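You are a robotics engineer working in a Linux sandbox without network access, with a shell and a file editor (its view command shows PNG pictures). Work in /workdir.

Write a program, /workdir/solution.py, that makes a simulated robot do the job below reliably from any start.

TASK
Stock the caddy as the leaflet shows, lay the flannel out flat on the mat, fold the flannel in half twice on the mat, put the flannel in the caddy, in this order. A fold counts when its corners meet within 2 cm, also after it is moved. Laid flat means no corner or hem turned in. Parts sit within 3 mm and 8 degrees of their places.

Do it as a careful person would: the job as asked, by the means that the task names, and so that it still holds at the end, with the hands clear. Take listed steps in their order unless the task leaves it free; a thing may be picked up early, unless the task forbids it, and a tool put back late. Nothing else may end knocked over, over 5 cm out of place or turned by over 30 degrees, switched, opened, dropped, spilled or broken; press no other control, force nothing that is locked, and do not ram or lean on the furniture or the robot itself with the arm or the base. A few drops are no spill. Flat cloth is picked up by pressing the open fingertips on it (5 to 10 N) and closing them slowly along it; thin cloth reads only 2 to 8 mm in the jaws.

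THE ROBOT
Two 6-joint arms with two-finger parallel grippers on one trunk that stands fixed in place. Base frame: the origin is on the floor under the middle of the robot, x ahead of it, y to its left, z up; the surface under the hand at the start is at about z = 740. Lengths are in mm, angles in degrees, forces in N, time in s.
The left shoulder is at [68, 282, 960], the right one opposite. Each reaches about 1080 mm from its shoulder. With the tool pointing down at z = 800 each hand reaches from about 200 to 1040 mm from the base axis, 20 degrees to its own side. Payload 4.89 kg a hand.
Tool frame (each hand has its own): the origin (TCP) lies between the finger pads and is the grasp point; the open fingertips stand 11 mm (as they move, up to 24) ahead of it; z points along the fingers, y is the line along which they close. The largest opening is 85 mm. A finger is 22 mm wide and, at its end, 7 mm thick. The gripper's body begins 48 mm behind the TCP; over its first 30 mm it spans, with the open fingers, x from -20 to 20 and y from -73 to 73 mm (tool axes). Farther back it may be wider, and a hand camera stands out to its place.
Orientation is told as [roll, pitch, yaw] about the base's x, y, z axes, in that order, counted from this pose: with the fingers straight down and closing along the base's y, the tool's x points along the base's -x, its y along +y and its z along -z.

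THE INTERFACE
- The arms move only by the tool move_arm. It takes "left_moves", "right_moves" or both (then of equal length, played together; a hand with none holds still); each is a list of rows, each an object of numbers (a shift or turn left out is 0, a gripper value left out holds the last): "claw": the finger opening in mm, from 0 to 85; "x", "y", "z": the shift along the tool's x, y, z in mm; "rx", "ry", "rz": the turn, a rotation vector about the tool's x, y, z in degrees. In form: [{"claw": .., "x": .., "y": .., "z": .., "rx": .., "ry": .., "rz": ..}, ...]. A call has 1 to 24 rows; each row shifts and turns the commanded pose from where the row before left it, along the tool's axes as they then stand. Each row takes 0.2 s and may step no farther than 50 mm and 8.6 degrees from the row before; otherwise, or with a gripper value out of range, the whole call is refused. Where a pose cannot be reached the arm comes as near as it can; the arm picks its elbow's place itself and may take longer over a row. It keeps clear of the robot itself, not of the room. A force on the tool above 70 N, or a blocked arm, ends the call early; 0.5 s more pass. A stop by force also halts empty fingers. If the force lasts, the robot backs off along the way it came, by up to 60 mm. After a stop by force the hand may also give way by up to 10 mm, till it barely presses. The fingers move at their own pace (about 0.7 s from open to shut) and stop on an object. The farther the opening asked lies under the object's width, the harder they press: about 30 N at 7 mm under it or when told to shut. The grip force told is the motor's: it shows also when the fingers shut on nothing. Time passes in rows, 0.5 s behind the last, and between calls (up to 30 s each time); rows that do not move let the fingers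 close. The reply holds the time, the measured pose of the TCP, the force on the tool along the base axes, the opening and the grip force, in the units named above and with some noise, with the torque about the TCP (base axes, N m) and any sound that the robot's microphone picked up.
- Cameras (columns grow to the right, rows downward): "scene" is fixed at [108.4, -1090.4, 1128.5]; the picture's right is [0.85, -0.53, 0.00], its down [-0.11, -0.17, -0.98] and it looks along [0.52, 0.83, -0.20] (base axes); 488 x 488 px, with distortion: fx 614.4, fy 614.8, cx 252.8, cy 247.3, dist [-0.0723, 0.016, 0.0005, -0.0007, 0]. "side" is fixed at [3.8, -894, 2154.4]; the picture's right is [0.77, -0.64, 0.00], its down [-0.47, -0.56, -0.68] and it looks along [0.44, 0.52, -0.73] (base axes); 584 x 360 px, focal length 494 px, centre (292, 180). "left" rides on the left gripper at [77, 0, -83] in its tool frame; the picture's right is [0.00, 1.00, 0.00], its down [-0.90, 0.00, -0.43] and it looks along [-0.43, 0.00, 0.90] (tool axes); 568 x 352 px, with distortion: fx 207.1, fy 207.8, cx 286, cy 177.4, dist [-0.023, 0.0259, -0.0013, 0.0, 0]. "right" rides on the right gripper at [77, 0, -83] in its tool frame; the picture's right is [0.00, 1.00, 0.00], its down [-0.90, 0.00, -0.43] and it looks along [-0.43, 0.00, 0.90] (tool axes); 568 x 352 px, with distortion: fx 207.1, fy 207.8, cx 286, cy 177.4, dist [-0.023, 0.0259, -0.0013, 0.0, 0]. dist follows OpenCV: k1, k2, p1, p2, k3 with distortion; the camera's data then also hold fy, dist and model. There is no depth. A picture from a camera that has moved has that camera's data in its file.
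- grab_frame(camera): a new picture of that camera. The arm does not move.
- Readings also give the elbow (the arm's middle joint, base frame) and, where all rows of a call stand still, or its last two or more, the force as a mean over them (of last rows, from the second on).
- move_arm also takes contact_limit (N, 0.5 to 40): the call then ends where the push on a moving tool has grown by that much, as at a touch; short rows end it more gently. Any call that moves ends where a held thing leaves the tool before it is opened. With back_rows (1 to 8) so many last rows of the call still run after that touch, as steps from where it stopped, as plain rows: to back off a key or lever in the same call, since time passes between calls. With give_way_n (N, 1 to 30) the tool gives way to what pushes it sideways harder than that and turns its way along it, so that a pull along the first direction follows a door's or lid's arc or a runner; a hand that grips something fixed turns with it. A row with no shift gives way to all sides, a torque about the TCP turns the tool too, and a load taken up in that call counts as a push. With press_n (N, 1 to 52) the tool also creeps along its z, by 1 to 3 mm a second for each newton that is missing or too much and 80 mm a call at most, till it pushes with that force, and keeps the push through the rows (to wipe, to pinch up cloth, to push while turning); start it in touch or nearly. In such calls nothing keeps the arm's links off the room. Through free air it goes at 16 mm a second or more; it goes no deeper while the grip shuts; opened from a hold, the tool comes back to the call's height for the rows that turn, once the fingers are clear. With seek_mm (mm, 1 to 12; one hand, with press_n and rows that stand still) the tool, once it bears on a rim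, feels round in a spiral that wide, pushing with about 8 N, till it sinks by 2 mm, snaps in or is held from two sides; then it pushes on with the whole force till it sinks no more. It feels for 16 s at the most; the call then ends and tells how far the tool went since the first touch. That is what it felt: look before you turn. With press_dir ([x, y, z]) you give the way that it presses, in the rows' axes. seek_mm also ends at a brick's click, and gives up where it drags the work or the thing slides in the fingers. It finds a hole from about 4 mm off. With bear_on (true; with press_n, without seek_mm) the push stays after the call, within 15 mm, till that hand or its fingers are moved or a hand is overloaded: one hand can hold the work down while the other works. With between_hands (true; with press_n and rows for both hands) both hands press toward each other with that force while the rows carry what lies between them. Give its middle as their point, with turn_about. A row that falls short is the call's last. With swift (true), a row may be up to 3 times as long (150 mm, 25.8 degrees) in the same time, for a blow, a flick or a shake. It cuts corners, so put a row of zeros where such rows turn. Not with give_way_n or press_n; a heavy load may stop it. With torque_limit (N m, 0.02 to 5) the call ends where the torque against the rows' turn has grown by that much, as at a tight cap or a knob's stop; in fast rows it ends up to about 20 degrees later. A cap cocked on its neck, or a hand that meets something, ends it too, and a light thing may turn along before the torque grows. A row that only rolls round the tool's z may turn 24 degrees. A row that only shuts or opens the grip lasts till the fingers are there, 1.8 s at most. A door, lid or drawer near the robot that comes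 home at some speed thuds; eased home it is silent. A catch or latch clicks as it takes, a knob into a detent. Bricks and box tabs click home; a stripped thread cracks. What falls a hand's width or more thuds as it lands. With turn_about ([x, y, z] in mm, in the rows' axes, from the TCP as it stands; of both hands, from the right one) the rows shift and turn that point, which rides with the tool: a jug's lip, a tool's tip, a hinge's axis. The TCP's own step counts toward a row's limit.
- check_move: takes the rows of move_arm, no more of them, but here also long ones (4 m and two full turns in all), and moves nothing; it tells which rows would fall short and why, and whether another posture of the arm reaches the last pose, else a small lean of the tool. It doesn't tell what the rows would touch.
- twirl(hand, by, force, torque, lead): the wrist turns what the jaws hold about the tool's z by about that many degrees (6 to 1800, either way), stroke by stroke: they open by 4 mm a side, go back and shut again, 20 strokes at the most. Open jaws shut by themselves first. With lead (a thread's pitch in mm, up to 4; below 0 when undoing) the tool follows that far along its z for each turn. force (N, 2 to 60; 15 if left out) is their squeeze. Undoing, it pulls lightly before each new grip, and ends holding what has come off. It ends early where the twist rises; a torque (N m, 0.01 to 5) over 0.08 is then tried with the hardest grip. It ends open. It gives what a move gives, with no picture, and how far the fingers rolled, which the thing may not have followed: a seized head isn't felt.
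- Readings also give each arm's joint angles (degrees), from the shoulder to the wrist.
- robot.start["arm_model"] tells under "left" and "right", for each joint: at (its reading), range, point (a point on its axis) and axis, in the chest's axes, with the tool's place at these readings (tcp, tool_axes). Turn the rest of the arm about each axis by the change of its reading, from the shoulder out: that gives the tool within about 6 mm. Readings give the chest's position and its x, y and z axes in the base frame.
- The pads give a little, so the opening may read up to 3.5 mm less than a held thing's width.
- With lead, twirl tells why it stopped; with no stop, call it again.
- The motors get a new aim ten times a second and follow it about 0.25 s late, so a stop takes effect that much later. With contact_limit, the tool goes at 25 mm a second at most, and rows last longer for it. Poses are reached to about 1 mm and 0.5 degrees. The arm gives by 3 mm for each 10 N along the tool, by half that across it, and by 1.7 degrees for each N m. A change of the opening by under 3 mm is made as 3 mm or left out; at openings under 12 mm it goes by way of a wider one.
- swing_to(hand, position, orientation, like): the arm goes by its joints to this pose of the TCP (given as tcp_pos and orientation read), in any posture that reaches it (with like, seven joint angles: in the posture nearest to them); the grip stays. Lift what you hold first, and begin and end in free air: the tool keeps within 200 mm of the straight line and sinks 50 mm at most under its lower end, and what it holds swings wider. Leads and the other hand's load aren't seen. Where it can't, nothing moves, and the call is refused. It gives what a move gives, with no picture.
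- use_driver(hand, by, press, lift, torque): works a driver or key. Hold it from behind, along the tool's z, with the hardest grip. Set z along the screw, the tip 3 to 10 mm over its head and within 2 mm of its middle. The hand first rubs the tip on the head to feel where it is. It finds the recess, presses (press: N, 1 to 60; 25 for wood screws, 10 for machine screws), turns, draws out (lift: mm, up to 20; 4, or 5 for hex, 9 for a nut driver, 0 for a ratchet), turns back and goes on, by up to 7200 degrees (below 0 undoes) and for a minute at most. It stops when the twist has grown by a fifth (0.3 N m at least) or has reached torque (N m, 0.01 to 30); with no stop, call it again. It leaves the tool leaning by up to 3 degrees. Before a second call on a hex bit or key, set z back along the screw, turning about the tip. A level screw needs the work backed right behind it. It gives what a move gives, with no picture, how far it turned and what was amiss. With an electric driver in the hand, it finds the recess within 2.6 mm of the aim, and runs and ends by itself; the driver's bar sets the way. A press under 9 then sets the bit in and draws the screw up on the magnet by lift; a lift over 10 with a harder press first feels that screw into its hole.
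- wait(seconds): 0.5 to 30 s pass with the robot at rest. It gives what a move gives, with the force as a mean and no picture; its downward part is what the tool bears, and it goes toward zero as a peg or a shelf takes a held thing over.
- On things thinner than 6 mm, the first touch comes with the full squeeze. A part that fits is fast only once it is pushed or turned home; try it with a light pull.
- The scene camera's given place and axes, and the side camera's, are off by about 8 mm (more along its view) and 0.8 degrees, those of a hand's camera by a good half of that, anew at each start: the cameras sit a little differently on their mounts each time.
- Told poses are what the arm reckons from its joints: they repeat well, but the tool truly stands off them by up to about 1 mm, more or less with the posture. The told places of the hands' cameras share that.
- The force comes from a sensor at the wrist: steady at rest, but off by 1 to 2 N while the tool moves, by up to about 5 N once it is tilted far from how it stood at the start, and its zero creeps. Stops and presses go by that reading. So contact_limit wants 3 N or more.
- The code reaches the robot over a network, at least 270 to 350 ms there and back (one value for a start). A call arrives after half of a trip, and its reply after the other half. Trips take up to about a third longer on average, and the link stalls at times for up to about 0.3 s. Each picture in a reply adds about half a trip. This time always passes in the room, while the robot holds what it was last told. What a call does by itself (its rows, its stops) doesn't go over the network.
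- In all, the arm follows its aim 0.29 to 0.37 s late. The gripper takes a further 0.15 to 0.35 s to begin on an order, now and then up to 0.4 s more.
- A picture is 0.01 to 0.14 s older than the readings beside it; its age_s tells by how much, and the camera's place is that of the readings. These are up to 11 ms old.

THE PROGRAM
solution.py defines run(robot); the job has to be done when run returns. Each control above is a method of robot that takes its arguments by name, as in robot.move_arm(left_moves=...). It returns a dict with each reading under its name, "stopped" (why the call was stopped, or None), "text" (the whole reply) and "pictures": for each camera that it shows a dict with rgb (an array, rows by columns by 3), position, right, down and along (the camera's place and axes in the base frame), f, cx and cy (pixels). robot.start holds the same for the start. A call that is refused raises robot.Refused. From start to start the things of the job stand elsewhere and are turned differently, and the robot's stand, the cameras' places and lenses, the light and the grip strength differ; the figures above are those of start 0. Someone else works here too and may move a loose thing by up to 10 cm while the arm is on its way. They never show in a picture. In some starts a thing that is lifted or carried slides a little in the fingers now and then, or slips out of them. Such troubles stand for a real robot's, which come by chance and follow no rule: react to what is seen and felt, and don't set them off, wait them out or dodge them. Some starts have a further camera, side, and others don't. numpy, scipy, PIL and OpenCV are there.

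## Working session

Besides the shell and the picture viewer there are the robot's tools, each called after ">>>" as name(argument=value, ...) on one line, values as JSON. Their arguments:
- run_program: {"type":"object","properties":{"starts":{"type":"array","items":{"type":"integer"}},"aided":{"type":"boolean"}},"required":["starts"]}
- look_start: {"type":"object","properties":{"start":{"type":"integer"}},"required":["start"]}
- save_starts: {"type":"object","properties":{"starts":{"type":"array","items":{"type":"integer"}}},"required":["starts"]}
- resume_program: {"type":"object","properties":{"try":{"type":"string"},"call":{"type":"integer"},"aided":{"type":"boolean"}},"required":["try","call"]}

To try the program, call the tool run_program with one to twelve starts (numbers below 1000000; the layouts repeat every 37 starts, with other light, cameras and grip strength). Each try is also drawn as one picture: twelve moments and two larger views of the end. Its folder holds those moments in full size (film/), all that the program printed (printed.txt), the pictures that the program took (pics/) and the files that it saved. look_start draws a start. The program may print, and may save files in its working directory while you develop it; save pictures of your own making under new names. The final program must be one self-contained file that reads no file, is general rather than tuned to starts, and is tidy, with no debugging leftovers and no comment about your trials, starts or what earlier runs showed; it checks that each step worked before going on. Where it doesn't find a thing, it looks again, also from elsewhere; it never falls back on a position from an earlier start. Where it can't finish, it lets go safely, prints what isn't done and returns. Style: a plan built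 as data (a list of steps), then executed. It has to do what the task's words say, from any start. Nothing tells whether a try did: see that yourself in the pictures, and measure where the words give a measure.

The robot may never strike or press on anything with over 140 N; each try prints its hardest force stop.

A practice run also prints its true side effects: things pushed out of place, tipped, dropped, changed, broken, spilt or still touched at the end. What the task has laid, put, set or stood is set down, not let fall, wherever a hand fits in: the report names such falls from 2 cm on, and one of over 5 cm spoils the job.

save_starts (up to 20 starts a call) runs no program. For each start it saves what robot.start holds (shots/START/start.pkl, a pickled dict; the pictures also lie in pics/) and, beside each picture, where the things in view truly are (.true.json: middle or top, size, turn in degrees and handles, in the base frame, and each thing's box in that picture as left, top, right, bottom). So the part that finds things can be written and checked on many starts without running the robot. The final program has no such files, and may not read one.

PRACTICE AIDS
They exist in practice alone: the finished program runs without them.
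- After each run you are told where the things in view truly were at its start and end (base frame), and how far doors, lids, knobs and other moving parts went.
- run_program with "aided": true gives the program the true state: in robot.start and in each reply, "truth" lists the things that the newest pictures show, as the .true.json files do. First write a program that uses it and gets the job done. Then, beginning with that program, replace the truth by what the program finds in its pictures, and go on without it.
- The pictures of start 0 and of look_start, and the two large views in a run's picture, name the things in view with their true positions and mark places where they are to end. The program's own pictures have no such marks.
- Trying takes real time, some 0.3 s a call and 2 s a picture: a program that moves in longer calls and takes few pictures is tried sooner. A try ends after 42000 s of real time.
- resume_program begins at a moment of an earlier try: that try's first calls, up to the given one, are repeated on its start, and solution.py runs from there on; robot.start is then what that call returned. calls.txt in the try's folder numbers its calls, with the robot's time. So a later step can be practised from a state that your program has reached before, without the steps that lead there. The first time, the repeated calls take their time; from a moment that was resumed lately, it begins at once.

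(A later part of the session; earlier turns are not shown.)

View /workdir/v/a.png

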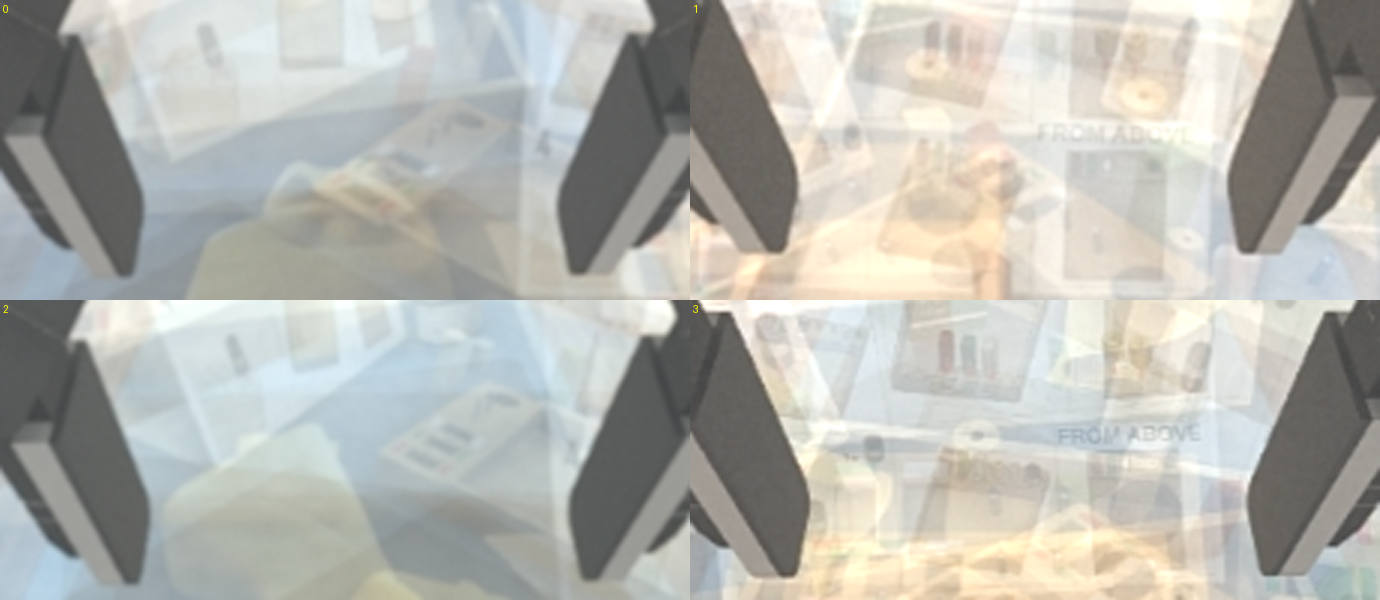

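```bash
cd /workdir; ls; ls src dev runs; cat src/a_core.py
```

```text
__pycache__
dev
pics
runs
shots
solution.py
src
start0
v
dev:
base0.py
build.sh
cam.py
exp1.py
exp2.py
exp3.py
lib.py
log.txt
mont.py
pm.py
pz.py
t1.py
t2.py
t3.py
t4.py
xc.py

runs:
003_start0
004_start0
005_start0
005_start10
005_start4
005_start5
006_start0
006_start10
006_start11
006_start14
006_start2
006_start20
006_start22
006_start5
007_start0
007_start1
007_start14
007_start17
007_start3
007_start8
008_start1
009_start1
010_start1
011_start1
012_start0
012_start14
012_start20
012_start22
012_start3
012_start8

src:
a_core.py
b_fit.py
c_see.py
"""Stock the polishing caddy, then spread the flannel, fold it twice and put it in the caddy.

Lengths are in mm, angles in degrees, places in the base frame. A hand's pose is the vector
[x, y, z, lean_x, lean_y, yaw]: the tool is turned by yaw about the vertical and then leant, so
that the fingers point toward (lean_x, lean_y) by as many degrees as that vector is long.
"""
import itertools
import pickle, time  #D

import cv2
import numpy as np
from scipy import ndimage, optimize
from scipy.spatial.transform import Rotation

HANDS = ("left", "right")
UP = np.array([0.0, 0.0, 1.0])
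TOOL_DOWN = np.diag([-1.0, 1.0, -1.0])
PAD_WIDTH = 22.0
_LOG = open("log.txt", "w")  #D
_PICS = []  #D
np.set_printoptions(precision=1, suppress=True, linewidth=200)  #D
def log(*a):  #D
    print(*[round(float(x), 2) if isinstance(x, (float, np.floating)) else x for x in a], file=_LOG); _LOG.flush()  #D


class Failed(Exception):
    """A step could not be done."""


# ---------------------------------------------------------------- geometry

def heading(angle):
    return np.array([np.cos(np.radians(angle)), np.sin(np.radians(angle))])


def bearing(vector):
    return float(np.degrees(np.arctan2(vector[1], vector[0])))


def wrap(angle, period=360.0):
    return (angle + period / 2) % period - period / 2


def norm(vector):
    return np.linalg.norm(vector, axis=-1)


def unit(vector):
    return np.asarray(vector, float) / max(norm(vector), 1e-9)


def across(vector):
    """The plane vector turned a quarter turn to the left."""
    return np.array([-vector[1], vector[0]])


def at_height(point, z):
    return np.array([point[0], point[1], z], float)


def pose(point, yaw=0.0, lean=(0.0, 0.0)):
    return np.array([*point[:3], *lean, yaw], float)


def shifted(q, offset):
    return q + np.array([*offset, 0.0, 0.0, 0.0])


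def lean_matrix(lean):
    return Rotation.from_rotvec([lean[1], -lean[0], 0.0], degrees=True).as_matrix()


def tool_axes(q):
    return lean_matrix(q[3:5]) @ Rotation.from_euler("z", q[5], degrees=True).as_matrix() @ TOOL_DOWN


def tip_ahead(opening):
    """How far the fingertips stand ahead of the TCP; the linkage swings them forward as they shut."""
    return np.sqrt(57.15 ** 2 - (opening / 2 - 5.1) ** 2) - 32.8


# ---------------------------------------------------------------- the arms

SIDE = {"left": 1.0, "right": -1.0}
UPPER_ARM, FOREARM, WRIST_SIDE, WRIST_AHEAD, WRIST_TO_TCP = 425.0, 392.0, 134.0, 100.0, 242.0


def shoulder(hand):
    return np.array([60.0, 420.0 * SIDE[hand], 960.0])


class Posture:
    """Where the joints of an arm lie for a pose of its hand."""

    def __init__(self, hand, q):
        axes, base, side = tool_axes(q), shoulder(hand), SIDE[hand]
        self.wrist = q[:3] - WRIST_TO_TCP * axes[:, 2]
        flat = (self.wrist - base)[:2]
        self.azimuth = bearing(flat) + side * np.degrees(np.arcsin(min(1.0, WRIST_SIDE / norm(flat))))
        ahead, normal = at_height(heading(self.azimuth), 0), at_height(heading(self.azimuth + 90), 0)
        link = np.cross(axes[:, 2], normal)
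        self.regular = norm(link)
        link = unit(link)
        self.inner_wrist = self.wrist - WRIST_AHEAD * link
        self.forearm_end = self.inner_wrist + side * WRIST_SIDE * normal
        out, rise = (self.forearm_end - base) @ ahead, self.forearm_end[2] - base[2]
        span = np.hypot(out, rise)
        self.spare = min(UPPER_ARM + FOREARM - span, span - 200.0)
        cosine = (UPPER_ARM ** 2 + span ** 2 - FOREARM ** 2) / (2 * UPPER_ARM * span)
        lift = np.arctan2(rise, out) + np.arccos(np.clip(cosine, -1, 1))
        self.elbow = base + UPPER_ARM * (np.cos(lift) * ahead + np.sin(lift) * UP)
        self.roll = np.degrees(np.arctan2(np.cross(-link, axes[:, 0]) @ axes[:, 2], -link @ axes[:, 0]))
        self.roll += 360 * np.round((self.azimuth - q[5] - self.roll) / 360)

    def fine(self, spare=10.0):
        return self.spare >= spare and abs(self.roll) <= 170 and self.regular > 0.3


def leant_to_reach(hand, point, yaw, toward=None, least=0.0, most=80.0):
    """The pose at this point with the smallest lean (outward, or along the bearing toward) that the arm reaches."""
    if toward is None:
        toward = bearing(point - shoulder(hand))
    for tilt in np.arange(least, most + 0.1, 2.0):
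        q = pose(point, yaw, tilt * heading(toward))
        if Posture(hand, q).spare >= 10:
            break
    return q


# ---------------------------------------------------------------- pictures

class View:
    """A picture of a hand's camera, with the camera's place and lens and with the pose and opening of the hand."""

    def __init__(self, data, hand, q, opening):
        self.rgb, self.hand, self.opening = data["rgb"].astype(np.float32), hand, opening
        self.tcp, self.tool = q[:3], tool_axes(q)
        self.told_position = np.array(data["position"], float)
        self.told_axes = Rotation.from_matrix(np.column_stack([data["right"], data["down"], data["along"]])).as_matrix()
        self.lens = np.array([[data["f"], 0, data["cx"]], [0, data.get("fy", data["f"]), data["cy"]], [0, 0, 1]], float)
        self.dist = np.array(data.get("dist", np.zeros(5)), float)
        self.mount(np.zeros(6))

    def mount(self, error):
        """Correct the told place by the shift and the turn with which the camera sits on its mount."""
        self.position = self.told_position + self.told_axes @ error[:3]
        self.axes = self.told_axes @ Rotation.from_rotvec(error[3:], degrees=True).as_matrix()

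    def shows(self, points):
        """Which of the points lie within the picture and not behind the fingers."""
        pixels = self.project(points)
        inside = (pixels > 4).all(-1) & (pixels < np.array(self.rgb.shape[1::-1]) - 5).all(-1)
        eye, ray = (self.position - self.tcp) @ self.tool, (np.asarray(points, float) - self.position) @ self.tool
        _, y, z = np.moveaxis(eye + ray * (eye[0] - PAD_WIDTH / 2) / np.maximum(-ray[..., :1], 1e-6), -1, 0)
        behind = tip_ahead(self.opening) + 4 - z
        between = (np.abs(y) < 0.85 * self.opening / 2 - 3) & (z > -35)
        return inside & ((behind < 0) | between | (np.abs(y) > self.opening / 2 + 14 + behind))

    def project(self, points):
        """Pixels of the points; far outside the picture for those that the camera cannot see."""
        local = (np.asarray(points, float) - self.position) @ self.axes
        depth = np.maximum(local[..., 2], 1e-3)
        x, y = local[..., 0] / depth, local[..., 1] / depth
        r2 = np.minimum(x * x + y * y, 4.0)
        k1, k2, p1, p2, k3 = self.dist
        gain = 1 + r2 * (k1 + r2 * (k2 + r2 * k3))
        u = x * gain + 2 * p1 * x * y + p2 * (r2 + 2 * x * x)
        v = y * gain + p1 * (r2 + 2 * y * y) + 2 * p2 * x * y
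        pixels = np.stack([u, v], -1) * self.lens.diagonal()[:2] + self.lens[:2, 2]
        return np.where(r2[..., None] < 4.0, pixels, -1000.0)

    def rays(self, pixels):
        pixels = np.asarray(pixels, float)
        ideal = cv2.undistortPoints(pixels.reshape(-1, 1, 2), self.lens, self.dist).reshape(-1, 2)
        rays = np.column_stack([ideal, np.ones(len(ideal))]) @ self.axes.T
        return (rays / norm(rays)[:, None]).reshape(*pixels.shape[:-1], 3)

    def on_plane(self, pixels, point, normal=UP):
        rays = self.rays(pixels)
        return self.position + rays * (((point - self.position) @ normal) / (rays @ normal))[..., None]

    def sample(self, image, points, outside=0.0):
        """The image's values at the pixels where a two-dimensional array of points appears."""
        pixels = self.project(points).astype(np.float32)
        return cv2.remap(image.astype(np.float32), pixels[..., 0], pixels[..., 1], cv2.INTER_LINEAR,
                         borderMode=cv2.BORDER_CONSTANT, borderValue=(outside,) * 3)


def triangulate(views, points):
    """The place where the lines of sight through one point per view meet, and the widest miss."""
    rejections = [np.eye(3) - np.outer(d, d) for d in (unit(p - v.position) for v, p in zip(views, points))]
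    place = np.linalg.solve(sum(rejections), sum(r @ v.position for r, v in zip(rejections, views)))
    return place, max(norm(r @ (place - v.position)) for r, v in zip(rejections, views))


# ---------------------------------------------------------------- the robot

class Rig:
    """The robot, driven by poses in the base frame."""

    def __init__(self, robot):
        self.robot = robot
        self.reading = robot.start
        self.aim = {hand: self.pose(hand) for hand in HANDS}
        self.mounts = {hand: np.zeros(6) for hand in HANDS}

    def pose(self, hand):
        axes = Rotation.from_euler("xyz", self.reading[hand + "_orientation"], degrees=True).as_matrix() @ TOOL_DOWN
        lean = unit(axes[:2, 2]) * np.degrees(np.arccos(np.clip(-axes[2, 2], -1, 1)))
        q = pose(self.reading[hand + "_tcp_pos"], bearing((lean_matrix(lean).T @ axes @ TOOL_DOWN)[:, 0]), lean)
        roll = -SIDE[hand] * self.reading[hand + "_joint angles"][6]
        q[5] += 360 * np.round((Posture(hand, q).roll - roll) / 360)
        return q

    def opening(self, hand):
        return self.reading[hand + "_opening"]

    def force(self, hand):
        return np.array(self.reading[hand + "_ft_force"], float)

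    def send(self, rows, **options):
        """One call of move_arm; returns why it was stopped, or None."""
        t0 = time.time()  #D
        self.reading = self.robot.move_arm(**{hand + "_moves": moves for hand, moves in rows.items()}, **options)
        log("   t", self.reading["t"], "w", round(time.time() - t0), "n", len(list(rows.values())[0]), options or "", (self.reading["stopped"] or "")[:150], *[f"{h[0].upper()} {self.pose(h)} F{self.force(h)} o{self.opening(h)} g{self.reading[h + '_grasp_force']}" for h in rows])  #D
        return self.reading["stopped"]

    def move(self, paths, step=45.0, turn=8.0, claw=None, **options):
        """Lead the hands together through their lists of poses; returns why they were stopped, or None."""
        paths = {hand: np.vstack([self.aim[hand], path]) for hand, path in paths.items()}
        legs = np.array([np.diff(path, axis=0) for path in paths.values()])
        counts = np.maximum(norm(legs[..., :3]) / step, norm(legs[..., 3:]) / turn).max(axis=0)
        counts = np.maximum(np.ceil(counts - 1e-6), 1).astype(int)
        marks = np.concatenate([[0]] + [leg + np.arange(1, n + 1) / n for leg, n in enumerate(counts)])
        rows = {}
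        for hand, path in paths.items():
            poses = np.column_stack([np.interp(marks, np.arange(len(path)), column) for column in path.T])
            rows[hand] = [row_between(a, b) for a, b in zip(poses, poses[1:])]
            if claw and hand in claw:
                rows[hand][0]["claw"] = float(claw[hand])
        calls = int(np.ceil((len(marks) - 1) / 24))
        size = int(np.ceil((len(marks) - 1) / calls))
        for first in range(0, len(marks) - 1, size):
            stopped = self.send({hand: moves[first:first + size] for hand, moves in rows.items()}, **options)
            if stopped:
                break
        for hand, path in paths.items():
            now = self.pose(hand)
            astray = norm((now - path[-1])[:3]) > 5 or norm((now - path[-1])[3:]) > 2
            if astray and not stopped: log("   ASTRAY", hand, path[-1], [l for l in self.reading["text"].split("\n") if ":" not in l[:25]])  #D
            self.aim[hand] = now if stopped or astray or "press_n" in options else path[-1]
        return stopped

    def grip(self, openings, **options):
        """Take the jaws through their lists of openings while the arms stand still."""
        stopped = self.send({hand: [{"claw": float(w)} for w in widths] for hand, widths in openings.items()}, **options)
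        if stopped or options:
            self.aim.update({hand: self.pose(hand) for hand in openings})
        return stopped

    def look(self, camera):
        reply = self.robot.grab_frame(camera=camera)
        hand = camera if camera in HANDS else "left"
        view = View(reply["pictures"][camera], hand, self.pose(hand), self.opening(hand))
        view.mount(self.mounts.get(camera, np.zeros(6)))
        view.index = len(_PICS); _PICS.append(dict(reply["pictures"][camera], cam=camera, truth=reply.get("truth"), reading={k: v for k, v in self.reading.items() if k.startswith(HANDS) or k == "t"}))  #D
        fl = [t for t in reply.get("truth") or [] if t["name"] == "flannel"]  #D
        log("   pic", view.index, camera, *([np.array(fl[0]["own_corners"]).astype(int).tolist(), fl[0]["top_z"], fl[0]["lies_open"]] if fl else []))  #D
        return view


def row_between(a, b):
    axes = tool_axes(a)
    turn = Rotation.from_matrix(axes.T @ tool_axes(b)).as_rotvec(degrees=True)
    return dict(zip(("x", "y", "z", "rx", "ry", "rz"), map(float, [*axes.T @ (b - a)[:3], *turn])))
```

```bash
cd /workdir; cat src/b_fit.py src/c_see.py; cat dev/t3.py dev/lib.py dev/exp3.py dev/xc.py
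```

```text
# ---------------------------------------------------------------- fitting shapes to pictures
# A shape is an array of points on the edges of upright prisms: x, y, the outward normal, foot and top height.
# A place is [x, y, yaw].

def side(start, end, foot, top, spacing):
    along = np.subtract(end, start)
    count = max(2, int(norm(along) / spacing))
    points = start + np.outer((np.arange(count) + 0.5) / count, along)
    return np.column_stack([points, np.tile([*-across(unit(along)), foot, top], (count, 1))])


def box(middle, size, foot, top, spacing, rounding=0.0):
    sides = []
    for normal, (depth, length) in zip(map(heading, (0, 90, 180, 270)), (size, size[::-1]) * 2):
        centre, half = middle + normal * depth / 2, across(normal) * (length / 2 - rounding)
        sides.append(side(centre - half, centre + half, foot, top, spacing))
    return np.vstack(sides)


def disc(middle, radius, foot, top, count=24):
    normals = heading(np.arange(count) * 360 / count).T
    return np.column_stack([middle + radius * normals, normals, np.tile([foot, top], (count, 1))])


def placed(points, place):
    """Plane points given in a thing's own frame, in the base frame."""
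    return place[:2] + np.asarray(points, float) @ np.array([heading(place[2]), heading(place[2] + 90)])


def contour(view, shape, place):
    """The points of the shape's silhouette in this view, and their outward normals."""
    points, normals = placed(shape[:, :2], place), placed(shape[:, 2:4], np.array([0, 0, place[2]]))
    facing = ((view.position[:2] - points) * normals).sum(axis=1) > 0
    return np.column_stack([points, np.where(facing, shape[:, 4], shape[:, 5])]), normals


def find_edges(view, points, normals, search):
    """For each point: the nearby edge in the picture, the direction across it, and how clear it is (0 to 1)."""
    pixels = view.project(points)
    along = view.project(points + np.column_stack([*across(normals.T), 0 * normals[:, 0]])) - pixels
    crossing = across(along.T).T / np.maximum(norm(along), 1e-9)[:, None]
    steps = np.arange(-search - 1, search + 1.1, 0.5)
    lines = (pixels[:, None] + steps[:, None] * crossing[:, None]).astype(np.float32)
    colours = cv2.remap(view.rgb, lines[..., 0], lines[..., 1], cv2.INTER_CUBIC)
    slope = ndimage.gaussian_filter1d(colours, 1.5, axis=1, order=1, mode="nearest")
    grey = slope.mean(axis=-1, keepdims=True)
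    strength = norm(slope - 0.6 * grey)
    best = np.clip(np.argmax(strength * np.exp(-0.5 * (steps / search) ** 2), axis=1), 1, len(steps) - 2)
    before, peak, after = (strength[np.arange(len(best)), best + k] for k in (-1, 0, 1))
    offset = steps[best] + 0.5 * np.clip(0.5 * (after - before) / np.maximum(2 * peak - before - after, 1e-6), -1, 1)
    clear = np.clip(peak - 0.8, 0, 1) * view.shows(points) * (np.abs(offset) < search)
    return pixels + offset[:, None] * crossing, crossing, clear


def fit(views, describe, start, spread, searches):
    """Tune the values until the shapes that describe(values) lists as (shape, place) lie on the pictures' edges.

    Returns the values and the share of the visible points that met an edge."""
    values = np.array(start, float)
    for search in searches:
        things = describe(values)
        marks = [[find_edges(view, *contour(view, *thing), search) for thing in things] for view in views]
        goals, crossings, weights = (np.concatenate([m[k] for row in marks for m in row]) for k in range(3))

        def outlines(trial):
            things = describe(trial)
            return [np.vstack([contour(view, *thing)[0] for thing in things]) for view in views]

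        def misses(trial):
            pixels = np.vstack([view.project(points) for view, points in zip(views, outlines(trial))])
            return np.clip(((pixels - goals) * crossings).sum(axis=1), -20, 20)

        values = optimize.least_squares(lambda trial: np.concatenate([weights * misses(trial), (trial - start) / spread]),
                                        values, loss="cauchy", f_scale=search / 4, x_scale=spread, max_nfev=12).x
    shown = sum(view.shows(points).sum() for view, points in zip(views, outlines(values)))
    return values, (weights * (np.abs(misses(values)) < 1.0)).sum() / max(shown, 1)


# ---------------------------------------------------------------- seeing the flannel

CLOTH = 300.0


def cloth_mask(view):
    """The pixels that show the yellow flannel."""
    rgb = cv2.GaussianBlur(view.rgb.astype(np.float32), (0, 0), 0.7)
    red, green, blue = np.moveaxis(np.log(rgb + 4), -1, 0)
    amount = (rgb[..., 0] + rgb[..., 1]) / 2 - rgb[..., 2]
    mask = ((green - blue) - 0.6 * np.abs(red - green) > 0.38) & (amount > 12)
    inner = ndimage.binary_erosion(mask, iterations=2)
    return inner | (mask & (amount > 0.45 * ndimage.maximum_filter(amount, 5)))


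class Sheet:
    """A plane with a grid of 1 mm cells, onto which pictures are cast."""

    def __init__(self, middle, first, second, half):
        self.middle, self.basis, self.half = np.array(middle, float), np.array([first, second], float), half
        self.points = self.place(np.stack(np.meshgrid(*[np.arange(2 * half + 1)] * 2), -1))

    def place(self, cells):
        return self.middle + (np.asarray(cells, float) - self.half) @ self.basis

    def outline(self, cover):
        """The edge, point by point, of the largest patch where cover is above one half; None if there is none."""
        patch = cv2.morphologyEx((cover > 0.5).astype(np.uint8), cv2.MORPH_OPEN, np.ones((3, 3)))
        contours = cv2.findContours(patch, cv2.RETR_EXTERNAL, cv2.CHAIN_APPROX_NONE)[0]
        best = max(contours, key=cv2.contourArea, default=None)
        return None if best is None or cv2.contourArea(best) < 1500 else self.place(best[:, 0])


def lying_outline(views, middle, half=320):
    """The outline of the flannel on the level plane through middle, as far as all the views agree on it."""
    sheet = Sheet(middle, (1, 0, 0), (0, 1, 0), half)
    return sheet.outline(np.min([v.sample(cloth_mask(v), sheet.points, 1.0 if len(views) > 1 else 0.0) for v in views], axis=0))


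def hanging_outline(view, top):
    """The outline of the flannel that hangs from top, on the upright plane that faces the camera."""
    sideways = at_height(across(unit((top - view.position)[:2])), 0)
    sheet = Sheet(top - 230 * UP, sideways, UP, 240)
    cover = view.sample(cloth_mask(view), sheet.points)
    cover[:, :80] = cover[:, -80:] = 0
    return sheet.outline(cover), sideways


def extreme(points, direction, band=2.0):
    reach = points @ direction
    return points[reach > reach.max() - band].mean(axis=0)
from lib import *
g=load('src/a_core.py','src/b_fit.py'); globals().update(g)
import time
np.set_printoptions(precision=2)
p=pics('012_start8')[0]; v=view(g,p); q=pose([730,250,1000]); print(tool_axes(q).T@v.axes, CAMERA_AXES_IN_TOOL, tool_axes(q).T@(v.position-q[:3]))
def caddy(d):
    zt,zr,wt,wr,un,uf=d
    return np.vstack([side((80,wt),(-144,wt),740,zt,14),side((un,112),(un,-112),740,zt,14),side((-144,-wt),(80,-wt),740,zt,14),
      side((92,-wr),(146,-wr),740,zr,10),side((uf,-112),(uf,112),740,zr,14),side((146,wr),(92,wr),740,zr,10)])
def draw(v,things,sc=2):
    im=cv2.resize(v.rgb.astype(np.uint8),None,fx=sc,fy=sc,interpolation=cv2.INTER_CUBIC)
    for t in things:
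        pts=contour(v,*t)[0]
        for px,ok in zip(v.project(pts),v.shows(pts)):
            if px[0]>-500: cv2.circle(im,tuple(((px+.5)*sc-.5).round().astype(int)),1,(0,255,0) if ok else (255,0,255),-1)
    return im
if __name__=='__main__':
  for s in (0,3,8,14,20,22):
    P=pics(f'012_start{s}'); T=true(P); V=[view(g,p) for p in P]
    m=T['mat'][0]['top']; c=np.array(T['caddy'][0]['top'])+[32,0,0]
    def describe(x):
        for v in V: v.mount(x[:6] if v.hand=='left' else x[6:12])
        return [(box(np.zeros(2),x[18:20],740,742,20,12),x[12:15]),(caddy(x[20:26]),x[15:18])]
    x0=np.r_[np.zeros(12),m[:2],0,c[:2],0,376,396,776,768,118,118,-150,150]
    sp=np.r_[[4,4,6,.5,.5,.5]*2,[10,10,3]*2,[.01,.01],3,3,1,1,1,1]
    t=time.time(); x,q=fit(V,describe,x0,sp,(7,4,2.5,2)); things=describe(x)
    print(s,round(q,2),x[:6],x[6:12],x[12:18]-x0[12:18],x[18:],round(time.time()-t))
    if s==8: mont([draw(V[i],things) for i in (0,3)],'/workdir/v/a.png',1,1,True)
import os,sys,pickle
sys.path.insert(0,'/workdir/dev')
from mont import mont
def load(*files):
    g={}
    cwd=os.getcwd(); os.chdir('/tmp')
    exec(compile("\n".join(open('/workdir/'+f).read() for f in files),'sol','exec'),g)
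    os.chdir(cwd)
    return g
def pics(run): return pickle.load(open(f'/workdir/runs/{run}/pics.pkl','rb'))
def corners(p):
    import numpy as np
    return np.array([t for t in p['truth'] if t['name']=='flannel'][0]['own_corners'])
def view(g,p):
    r=g['Rig'].__new__(g['Rig']); r.reading=p['reading']; h=p['cam'] if p['cam'] in ('left','right') else 'left'
    v=g['View'](p,h,r.pose(h),r.opening(h))
    if p.get('mount') is not None: v.mount(p['mount'])
    return v
def true(P):
    T={}
    for p in P:
        for t in p['truth'] or []: T.setdefault(t['name'],[]); (t not in T[t['name']]) and T[t['name']].append(t)
    return T


def job(rig):
    base = {"left": np.array([730., 250, 0]), "right": np.array([730., -170, 0])}
    stations = [((0, 0, 1000), 0, (0, 0)), ((20, -90, 960), 55, (0, 18)), ((30, -30, 930), 100, (0, 0)), ((-70, 0, 930), 0, (32, 0)),
                ((20, 90, 960), -55, (0, -18)), ((30, 30, 930), -100, (0, 0)), ((60, 0, 960), 0, (-15, 0))]
    for off, yaw, lean in stations:
        rig.move({h: [pose(base[h] + off, yaw, lean)] for h in HANDS})
        rig.look("left"), rig.look("right")


def truth_of(rig, cam="scene"):
    rig.look(cam)
    fl = [t for t in _PICS[-1]["truth"] if t["name"] == "flannel"]
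    return np.array(fl[0]["own_corners"]) if fl else None


def tip_pose(hand, point, yaw, opening=0.0, least=0.0, lean=None):
    """Pose with the fingertips at the point."""
    for tilt in np.arange(least, 82, 2.0):
        q = pose(point, yaw, tilt * heading(bearing(point - shoulder(hand))) if lean is None else lean)
        q = shifted(q, -tip_ahead(opening) * tool_axes(q)[:, 2])
        if Posture(hand, q).spare >= 10 or lean is not None:
            break
    return q


def overview(rig, mat, h=340):
    paths = {"left": [leant_to_reach("left", mat + [-10, 0, h], 0.0)], "right": [pose((600, -100, 950))]}
    rig.move(paths, claw={"left": 85})
    return truth_of(rig, "left")


def run(robot):
    robot.start.update(robot.wait(seconds=0.5))
    try:
        job(Rig(robot))
    finally:
        pickle.dump(_PICS, open("pics.pkl", "wb"))


def pinch(rig, spots, W, level=742, force=7):
    """spots: hand -> (xy, yaw)"""
    qs = {h: tip_pose(h, at_height(p, level + 7), yaw, W) for h, (p, yaw) in spots.items()}
    rig.move({h: [shifted(q, 70 * UP), q] for h, q in qs.items()}, claw={h: W for h in qs})
    opts = {}
    if len(qs) == 1:
        opts["press_dir"] = [float(x) for x in -tool_axes(list(qs.values())[0])[2]]
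    rig.grip({h: [W] * 3 + [W / 2, 0, 0] for h in qs}, press_n=force, **opts)
    for h in qs: rig.look(h)


def tips(rig, hand):
    q = rig.pose(hand)
    return q[:3] + tip_ahead(rig.opening(hand)) * tool_axes(q)[:, 2]


def closeup(rig, hand, p, yaw):
    rig.move({hand: [tip_pose(hand, at_height(p[:2] + 30 * heading(yaw), 800), yaw, 85)]}, claw={hand: 85})
    return truth_of(rig, hand)


def named(cs):
    return cs[np.argmin(cs @ [1, 1, 0])], cs[np.argmin(cs @ [1, -1, 0])], cs[np.argmax(cs @ [1, -1, 0])], cs[np.argmax(cs @ [1, 1, 0])]


def carry(rig, ways, **kw):
    """ways: list of (right point, right yaw, left point, left yaw)"""
    return rig.move({"right": [tip_pose("right", np.array(w[0], float), w[1]) for w in ways],
                     "left": [tip_pose("left", np.array(w[2], float), w[3]) for w in ways]}, **kw)


def let_go(rig, W, hands=HANDS):
    rig.grip({h: [W] for h in hands})
    rig.move({h: [shifted(rig.aim[h], -60 * tool_axes(rig.aim[h])[:, 2])] for h in hands})
```

```bash
cd /workdir; cat dev/exp1.py dev/exp2.py dev/pm.py dev/mont.py dev/build.sh; ls shots/0 shots/0/*; cat shots/0/pics/*right*.true.json | head -c 5000
```

```text
def truth_of(rig, cam="scene"):
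    rig.look(cam)
    fl = [t for t in _PICS[-1]["truth"] if t["name"] == "flannel"]
    return np.array(fl[0]["own_corners"]) if fl else None


def overview(rig, mat):
    q = leant_to_reach("left", mat + [-10, 0, 340], 0.0)
    rig.move({"left": [q]}, claw={"left": 85})
    return rig.look("left")


def pinch(rig, hand, point, yaw, width, level, toward=None):
    q = leant_to_reach(hand, at_height(point, level + 30), yaw, toward)
    ahead = tool_axes(q)[:, 2]
    q[:3] = at_height(point, level + 6) - tip_ahead(width) * ahead
    rig.move({hand: [shifted(q, 70 * UP), q]}, step=40, claw={hand: width})
    rig.look(hand)
    rig.grip({hand: [width] * 4 + [width / 2, 0, 0]}, press_n=7, press_dir=list(-tool_axes(q)[2]))
    rig.look(hand)


def pick_heap(rig, mat):
    edge = lying_outline([overview(rig, mat)], mat + 4 * UP)[:, :2]
    middle = edge.mean(axis=0)
    tip = edge[np.argmax(norm(edge - middle))]
    near = edge[norm(edge - tip) < 35]
    inward = unit(near.mean(axis=0) - tip)
    log("heap tip", tip, inward)
    pinch(rig, "left", tip + 16 * inward, wrap(bearing(inward), 180), 50, mat[2])


def side_pose(point, azimuth, back, tilt):
    return pose(point - back * at_height(heading(azimuth), 0), azimuth, tilt * heading(azimuth))


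def fingertips(rig, hand):
    q = rig.pose(hand)
    return q[:3] + 18 * tool_axes(q)[:, 2]


def take_lowest(rig, hand, holder):
    top = fingertips(rig, holder)
    az = bearing(top - shoulder(hand))
    rig.move({hand: [side_pose(at_height(top, 1000), az, 200, 72)]}, claw={hand: 85})
    view = rig.look(hand)
    low = extreme(hanging_outline(view, top)[0], -UP)
    log("rough low", low)
    views, tips, grips = [], [], []
    for off in (-60, 60):
        rig.move({hand: [side_pose(low + 55 * UP + off * at_height(heading(az + 90), 0), az, 140, 72)]})
        view = rig.look(hand)
        edge, _ = hanging_outline(view, top)
        tip = extreme(edge, -UP)
        views.append(view), tips.append(tip)
        grips.append(edge[(np.abs(edge[:, 2] - tip[2] - 14) < 1) & (norm(edge - tip) < 60)].mean(axis=0))
    tip, miss = triangulate(views, tips)
    grip, miss2 = triangulate(views, grips)
    log("tip", tip, miss, "grip", grip, miss2, "length", norm(tip - top))
    q = side_pose(grip, az, 0, 72)
    q = shifted(q, -8 * tool_axes(q)[:, 2])
    rig.move({hand: [shifted(q, -70 * tool_axes(q)[:, 2]), q]}, step=30, claw={hand: 65})
    rig.look(hand)
    rig.grip({hand: [0]})
    rig.look(hand)
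    return norm(grip - top)


def take_shoulder(rig, hand, holder):
    top = fingertips(rig, holder)
    views, tips = [], []
    for az in (-100, -78, -56):
        rig.move({hand: [side_pose(top - 250 * UP, az, 170, 66)]}, claw={hand: 85})
        view = rig.look(hand)
        edge, sideways = hanging_outline(view, top)
        depth = top[2] - edge[:, 2]
        tip = extreme(edge[(depth > 200) & (depth < 365)], -sideways - 0.05 * UP, 1.5)
        log("view", az, "length", depth.max(), "tip", tip, "out", (top - tip) @ sideways)
        views.append(view), tips.append(tip)
    a, b = triangulate(views[:2], tips[:2]), triangulate(views[1:], tips[1:])
    log("pairs", a, b)
    tip = min(a, b, key=lambda r: r[1])[0]
    az = float(np.clip(bearing(top - tip), -50, 20))
    q = side_pose(tip + 13 * UP, az, 2, 66)
    rig.move({hand: [side_pose(tip + 50 * UP, (az - 56) / 2, 150, 66), shifted(q, -70 * tool_axes(q)[:, 2]), q]}, step=35, claw={hand: 50})
    rig.look(hand)
    rig.grip({hand: [0]})
    rig.look(hand)
    return norm(fingertips(rig, hand) - top)


def held_pose(hand, point, yaw, least=0.0):
    """Pose with the fingertips at the point."""
    for tilt in np.arange(least, 82, 2.0):
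        q = pose(point, yaw, tilt * heading(bearing(point - shoulder(hand))))
        q = shifted(q, -18 * tool_axes(q)[:, 2])
        if Posture(hand, q).spare >= 10:
            break
    return q


def lay(rig, mat, span, depth, end_z):
    corner = mat + [-188 + 22, -198 + 22, 0]
    x0 = min(corner[0] + depth + 25, 60 + np.sqrt(1065 ** 2 - (corner[1] + 420) ** 2))
    def both(x, z):
        p = np.array([x, corner[1], mat[2] + z])
        return held_pose("right", p, 50.0), held_pose("left", p + [0, span, 0], -50.0)
    r, l = both(x0 - 130, depth + 40)
    rig.move({"right": [r], "left": [l]}, step=40)
    truth_of(rig)
    way = [both(x0, depth + 15), both(x0 - 80, depth - 85), both(corner[0] + 30, 50), both(corner[0], end_z)]
    rig.move({"right": [w[0] for w in way], "left": [w[1] for w in way]}, step=45)


def run(robot):
    try:
        job(robot)
    finally:
        pickle.dump(_PICS, open("pics.pkl", "wb"))


def job(robot):
    rig = Rig(robot)
    T = {t["name"]: t for t in robot.start["truth"]}
    mat = np.array(T["caddy"]["top"]) + [52, 345, -4]
    hang = mat + [-188 + 90, -198 + 70, 0]
    pick_heap(rig, mat)
    rig.move({"left": [shifted(rig.aim["left"], 200 * UP), held_pose("left", at_height(hang, 1275), 0.0)]})
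    if rig.opening("left") < 0.6: return
    length = take_lowest(rig, "right", "left")
    truth_of(rig)
    az = bearing(hang - shoulder("right"))
    if rig.opening("right") < 0.6: return
    rig.move({"right": [held_pose("right", at_height(hang, 1080), az, 40), held_pose("right", at_height(hang, 1255), az, 30)],
              "left": [held_pose("left", at_height(hang, 1130) + [0, 0.72 * length, 0], -45.0), held_pose("left", at_height(hang, 1255 - 0.5 * length) + [0, 0.6 * length, 0], -45.0)]})
    truth_of(rig)
    rig.grip({"left": [50]})
    rig.move({"left": [shifted(rig.aim["left"], (0, 60, 40))]})
    span = take_shoulder(rig, "left", "right")
    log("span", span)
    truth_of(rig)
    if rig.opening("left") < 0.6: return
    rig.move({"right": [held_pose("right", at_height(hang, 1130), az, 30)], "left": [held_pose("left", at_height(hang, 1100) + [0, span - 40, 0], -50.0)]})
    lay(rig, mat, span - 6, 290, 25)
    rig.grip({"left": [40]})
    rig.move({"left": [shifted(rig.aim["left"], (-20, 20, 60))]})
    overview(rig, mat)
    cs = np.array([t for t in _PICS[-1]["truth"] if t["name"] == "flannel"][0]["own_corners"])
    k = np.argmin(norm(cs - fingertips(rig, "right")))
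    d = max((k + 1) % 4, (k - 1) % 4, key=lambda i: cs[i][0])
    side = unit((cs[k] - cs[d])[:2])
    inward = unit(side - across(side))
    log("D", cs[d], inward)
    pinch(rig, "left", cs[d][:2] + 20 * inward, wrap(bearing(inward) + 20, 180) - 20, 50, mat[2])
    c = fingertips(rig, "right")
    rig.move({"right": [held_pose("right", c + [30, 0, 170], 50.0), held_pose("right", c + [60, 0, 320], 50.0)],
              "left": [held_pose("left", c + [230, 130, 170], rig.aim["left"][5]), held_pose("left", c + [60, 255, 320], -50.0)]})
    if rig.opening("left") < 0.6: return
    lay(rig, mat, 272, 290, 9)
    rig.look("left"), rig.look("right")
    rig.grip({"left": [40], "right": [40]})
    rig.move({"left": [shifted(rig.aim["left"], (-20, 20, 60))], "right": [shifted(rig.aim["right"], (-20, -20, 80))]})
    overview(rig, mat)


def job(rig):
    mat = np.array([833., 305, 742])
    rig.grip({"left": [40], "right": [40]})
    rig.move({"left": [shifted(rig.aim["left"], (-20, 20, 60))], "right": [shifted(rig.aim["right"], (-20, -20, 80)), pose((600, -100, 950))]} if 0 else
             {"left": [shifted(rig.aim["left"], (-20, 20, 60))], "right": [shifted(rig.aim["right"], (-20, -20, 80))]})
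    rig.move({"right": [pose((600, -100, 950))]})
    nr, nl, fr, fl = named(truth_of(rig, "left"))
    # closing along y (yaw 0 or 180); far right corner, camera on the far side impossible -> use left hem near far-left with yaw -180
    for g, W in ((9, 24), (14, 26), (20, 32)):
        nr, nl, fr, fl = named(truth_of(rig, "left"))
        # far hem at far-right corner, closing along x, camera on the right side (yaw 90)
        p = fr[:2] + [-g + W / 2, 9]
        log("g", g, "corner", fr, "p", p)
        pinch(rig, {"left": (p, 90.0)}, W)
        rig.move({"left": [shifted(rig.aim["left"], (-4, 0, 25))]})
        truth_of(rig, "left")
        rig.move({"left": [tip_pose("left", at_height(p + [2, 0], 747), 90.0)]})
        rig.grip({"left": [30]})
        rig.move({"left": [shifted(rig.aim["left"], (0, 15, 35))]})
        truth_of(rig, "left")
    # (d) on the left hem, both fingers on the cloth, then un-pinch under press
    p = (fl[:2] + nl[:2]) / 2 + [0, -6]
    pinch(rig, {"left": (p, -90.0)}, 28)
    rig.move({"left": [shifted(rig.aim["left"], (0, 0, 30))]})
    rig.robot.wait(seconds=10)
    truth_of(rig, "left")
    rig.move({"left": [tip_pose("left", at_height(p, 746), -90.0)]})
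    rig.grip({"left": [0, 0, 0, 34, 34]}, press_n=5)
    truth_of(rig, "left")
    rig.move({"left": [shifted(rig.aim["left"], (0, -15, 35))]})
    truth_of(rig, "left")
    overview(rig, mat)
import sys,pickle
sys.path.insert(0,'/workdir/dev')
from mont import mont
import numpy as np
from PIL import Image, ImageDraw
def show(run,idx,out='v/a.png',cols=3,sc=0.8):
    P=pickle.load(open(f'/workdir/runs/{run}/pics.pkl','rb'))
    ims=[]
    for i in idx:
        if i>=len(P): continue
        im=Image.fromarray(P[i]['rgb'])
        if P[i]['cam'] in('left','right'): im=im.rotate(180)
        ImageDraw.Draw(im).text((3,15),f"{i} {P[i]['cam']}",fill=(255,0,0))
        ims.append(np.array(im))
    mont(ims,out,cols,sc)
if __name__=='__main__':
    a=sys.argv
    idx=[]
    for t in a[2].split(','):
        if '-' in t: x,y=t.split('-'); idx+=list(range(int(x),int(y)+1))
        else: idx.append(int(t))
    show(a[1],idx,a[5] if len(a)>5 else 'v/a.png',int(a[3]) if len(a)>3 else 3,float(a[4]) if len(a)>4 else 0.8)
import sys
from PIL import Image, ImageDraw
def mont(files,out,cols=2,sc=1.0,rot=False):
    ims=[Image.open(f).convert('RGB') if isinstance(f,str) else Image.fromarray(f) for f in files]
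    if rot: ims=[i.rotate(180) for i in ims]
    ims=[i.resize((int(i.width*sc),int(i.height*sc)),Image.BICUBIC) for i in ims]
    w=max(i.width for i in ims);h=max(i.height for i in ims)
    M=Image.new('RGB',(w*cols,h*((len(ims)+cols-1)//cols)))
    for j,im in enumerate(ims):
        ImageDraw.Draw(im).text((3,3),files[j].split('/')[-1] if isinstance(files[j],str) else str(j),fill=(255,255,0))
        M.paste(im,((j%cols)*w,(j//cols)*h))
    M.save(out)
if __name__=='__main__':
    mont(sys.argv[5:],sys.argv[1],int(sys.argv[2]),float(sys.argv[3]),int(sys.argv[4]))
#!/bin/bash
cd /workdir; cat "$@" > solution.py; python3 -m py_compile solution.py && date
shots/0/start.pkl

shots/0:
pics
start.pkl

shots/0/pics:
000_left.json
000_left.png
000_left.true.json
000_right.json
000_right.png
000_right.true.json
000_scene.json
000_scene.png
000_scene.true.json
000_side.json
000_side.png
000_side.true.json
{"time_s": 0.0, "things": [{"name": "red compound stick", "centre": [948.0, -148.0, 771.0], "size": [20.0, 30.0, 62.0], "yaw": -65.0, "tilt": 0, "foot_top_z": [740.0, 802.0], "box": [306, 272, 322, 308]}, {"name": "green compound stick", "centre": [664.0, -268.0, 771.0], "size": [20.0, 30.0, 62.0], "yaw": -72.0, "tilt": 0, "foot_top_z": [740.0, 802.0], "box": [232, 147, 257, 181]}, {"name": "white compound stick", "centre": [961.0, -320.0, 771.0], "size": [20.0, 30.0, 62.0], "yaw": -30.0, "tilt": 0, "foot_top_z": [740.0, 802.0], "box": [222, 276, 244, 311]}, {"name": "felt drum", "centre": [656.0, -342.0, 754.0], "size": [26.0, 25.0, 28.0], "yaw": 177.0, "tilt": 0, "foot_top_z": [740.0, 768.0], "box": [189, 144, 212, 165]}, {"name": "felt drum", "centre": [773.0, -389.0, 754.0], "size": [26.0, 25.0, 28.0], "yaw": -153.0, "tilt": 0, "foot_top_z": [740.0, 768.0], "box": [176, 206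, 197, 226]}, {"name": "polish pot", "centre": [752.0, -249.0, 764.0], "size": [36.0, 36.0, 48.0], "yaw": 49.0, "tilt": 0, "foot_top_z": [740.0, 788.0], "box": [249, 194, 272, 226]}, {"name": "flannel", "centre": [728.0, 316.0, 763.0], "corners": [[696.0, 395.0, 753.0], [642.0, 215.0, 743.0], [678.0, 204.0, 747.0], [791.0, 393.0, 751.0]], "top_z": 803.0, "own_corners": [[791.0, 393.0, 751.0], [718.0, 330.0, 743.0], [642.0, 215.0, 743.0], [773.0, 291.0, 744.0]], "lies_open": 0.18, "box": [537, 143, 590, 235]}, {"name": "mat", "top": [783.0, 305.0, 742.0], "size": [396.0, 376.0], "yaw": -90.0}, {"name": "caddy", "top": [731.0, -40.0, 746.0], "size": [218.0, 218.0], "yaw": -90.0}, {"name": "polishing caddy", "centre": [763.0, -40.0, 764.0], "size": [236.0, 300.0, 48.0], "yaw": -90.0, "tilt": 0, "foot_top_z": [740.0, 788.0], "box": [308, 125, 486, 277]}]}
```

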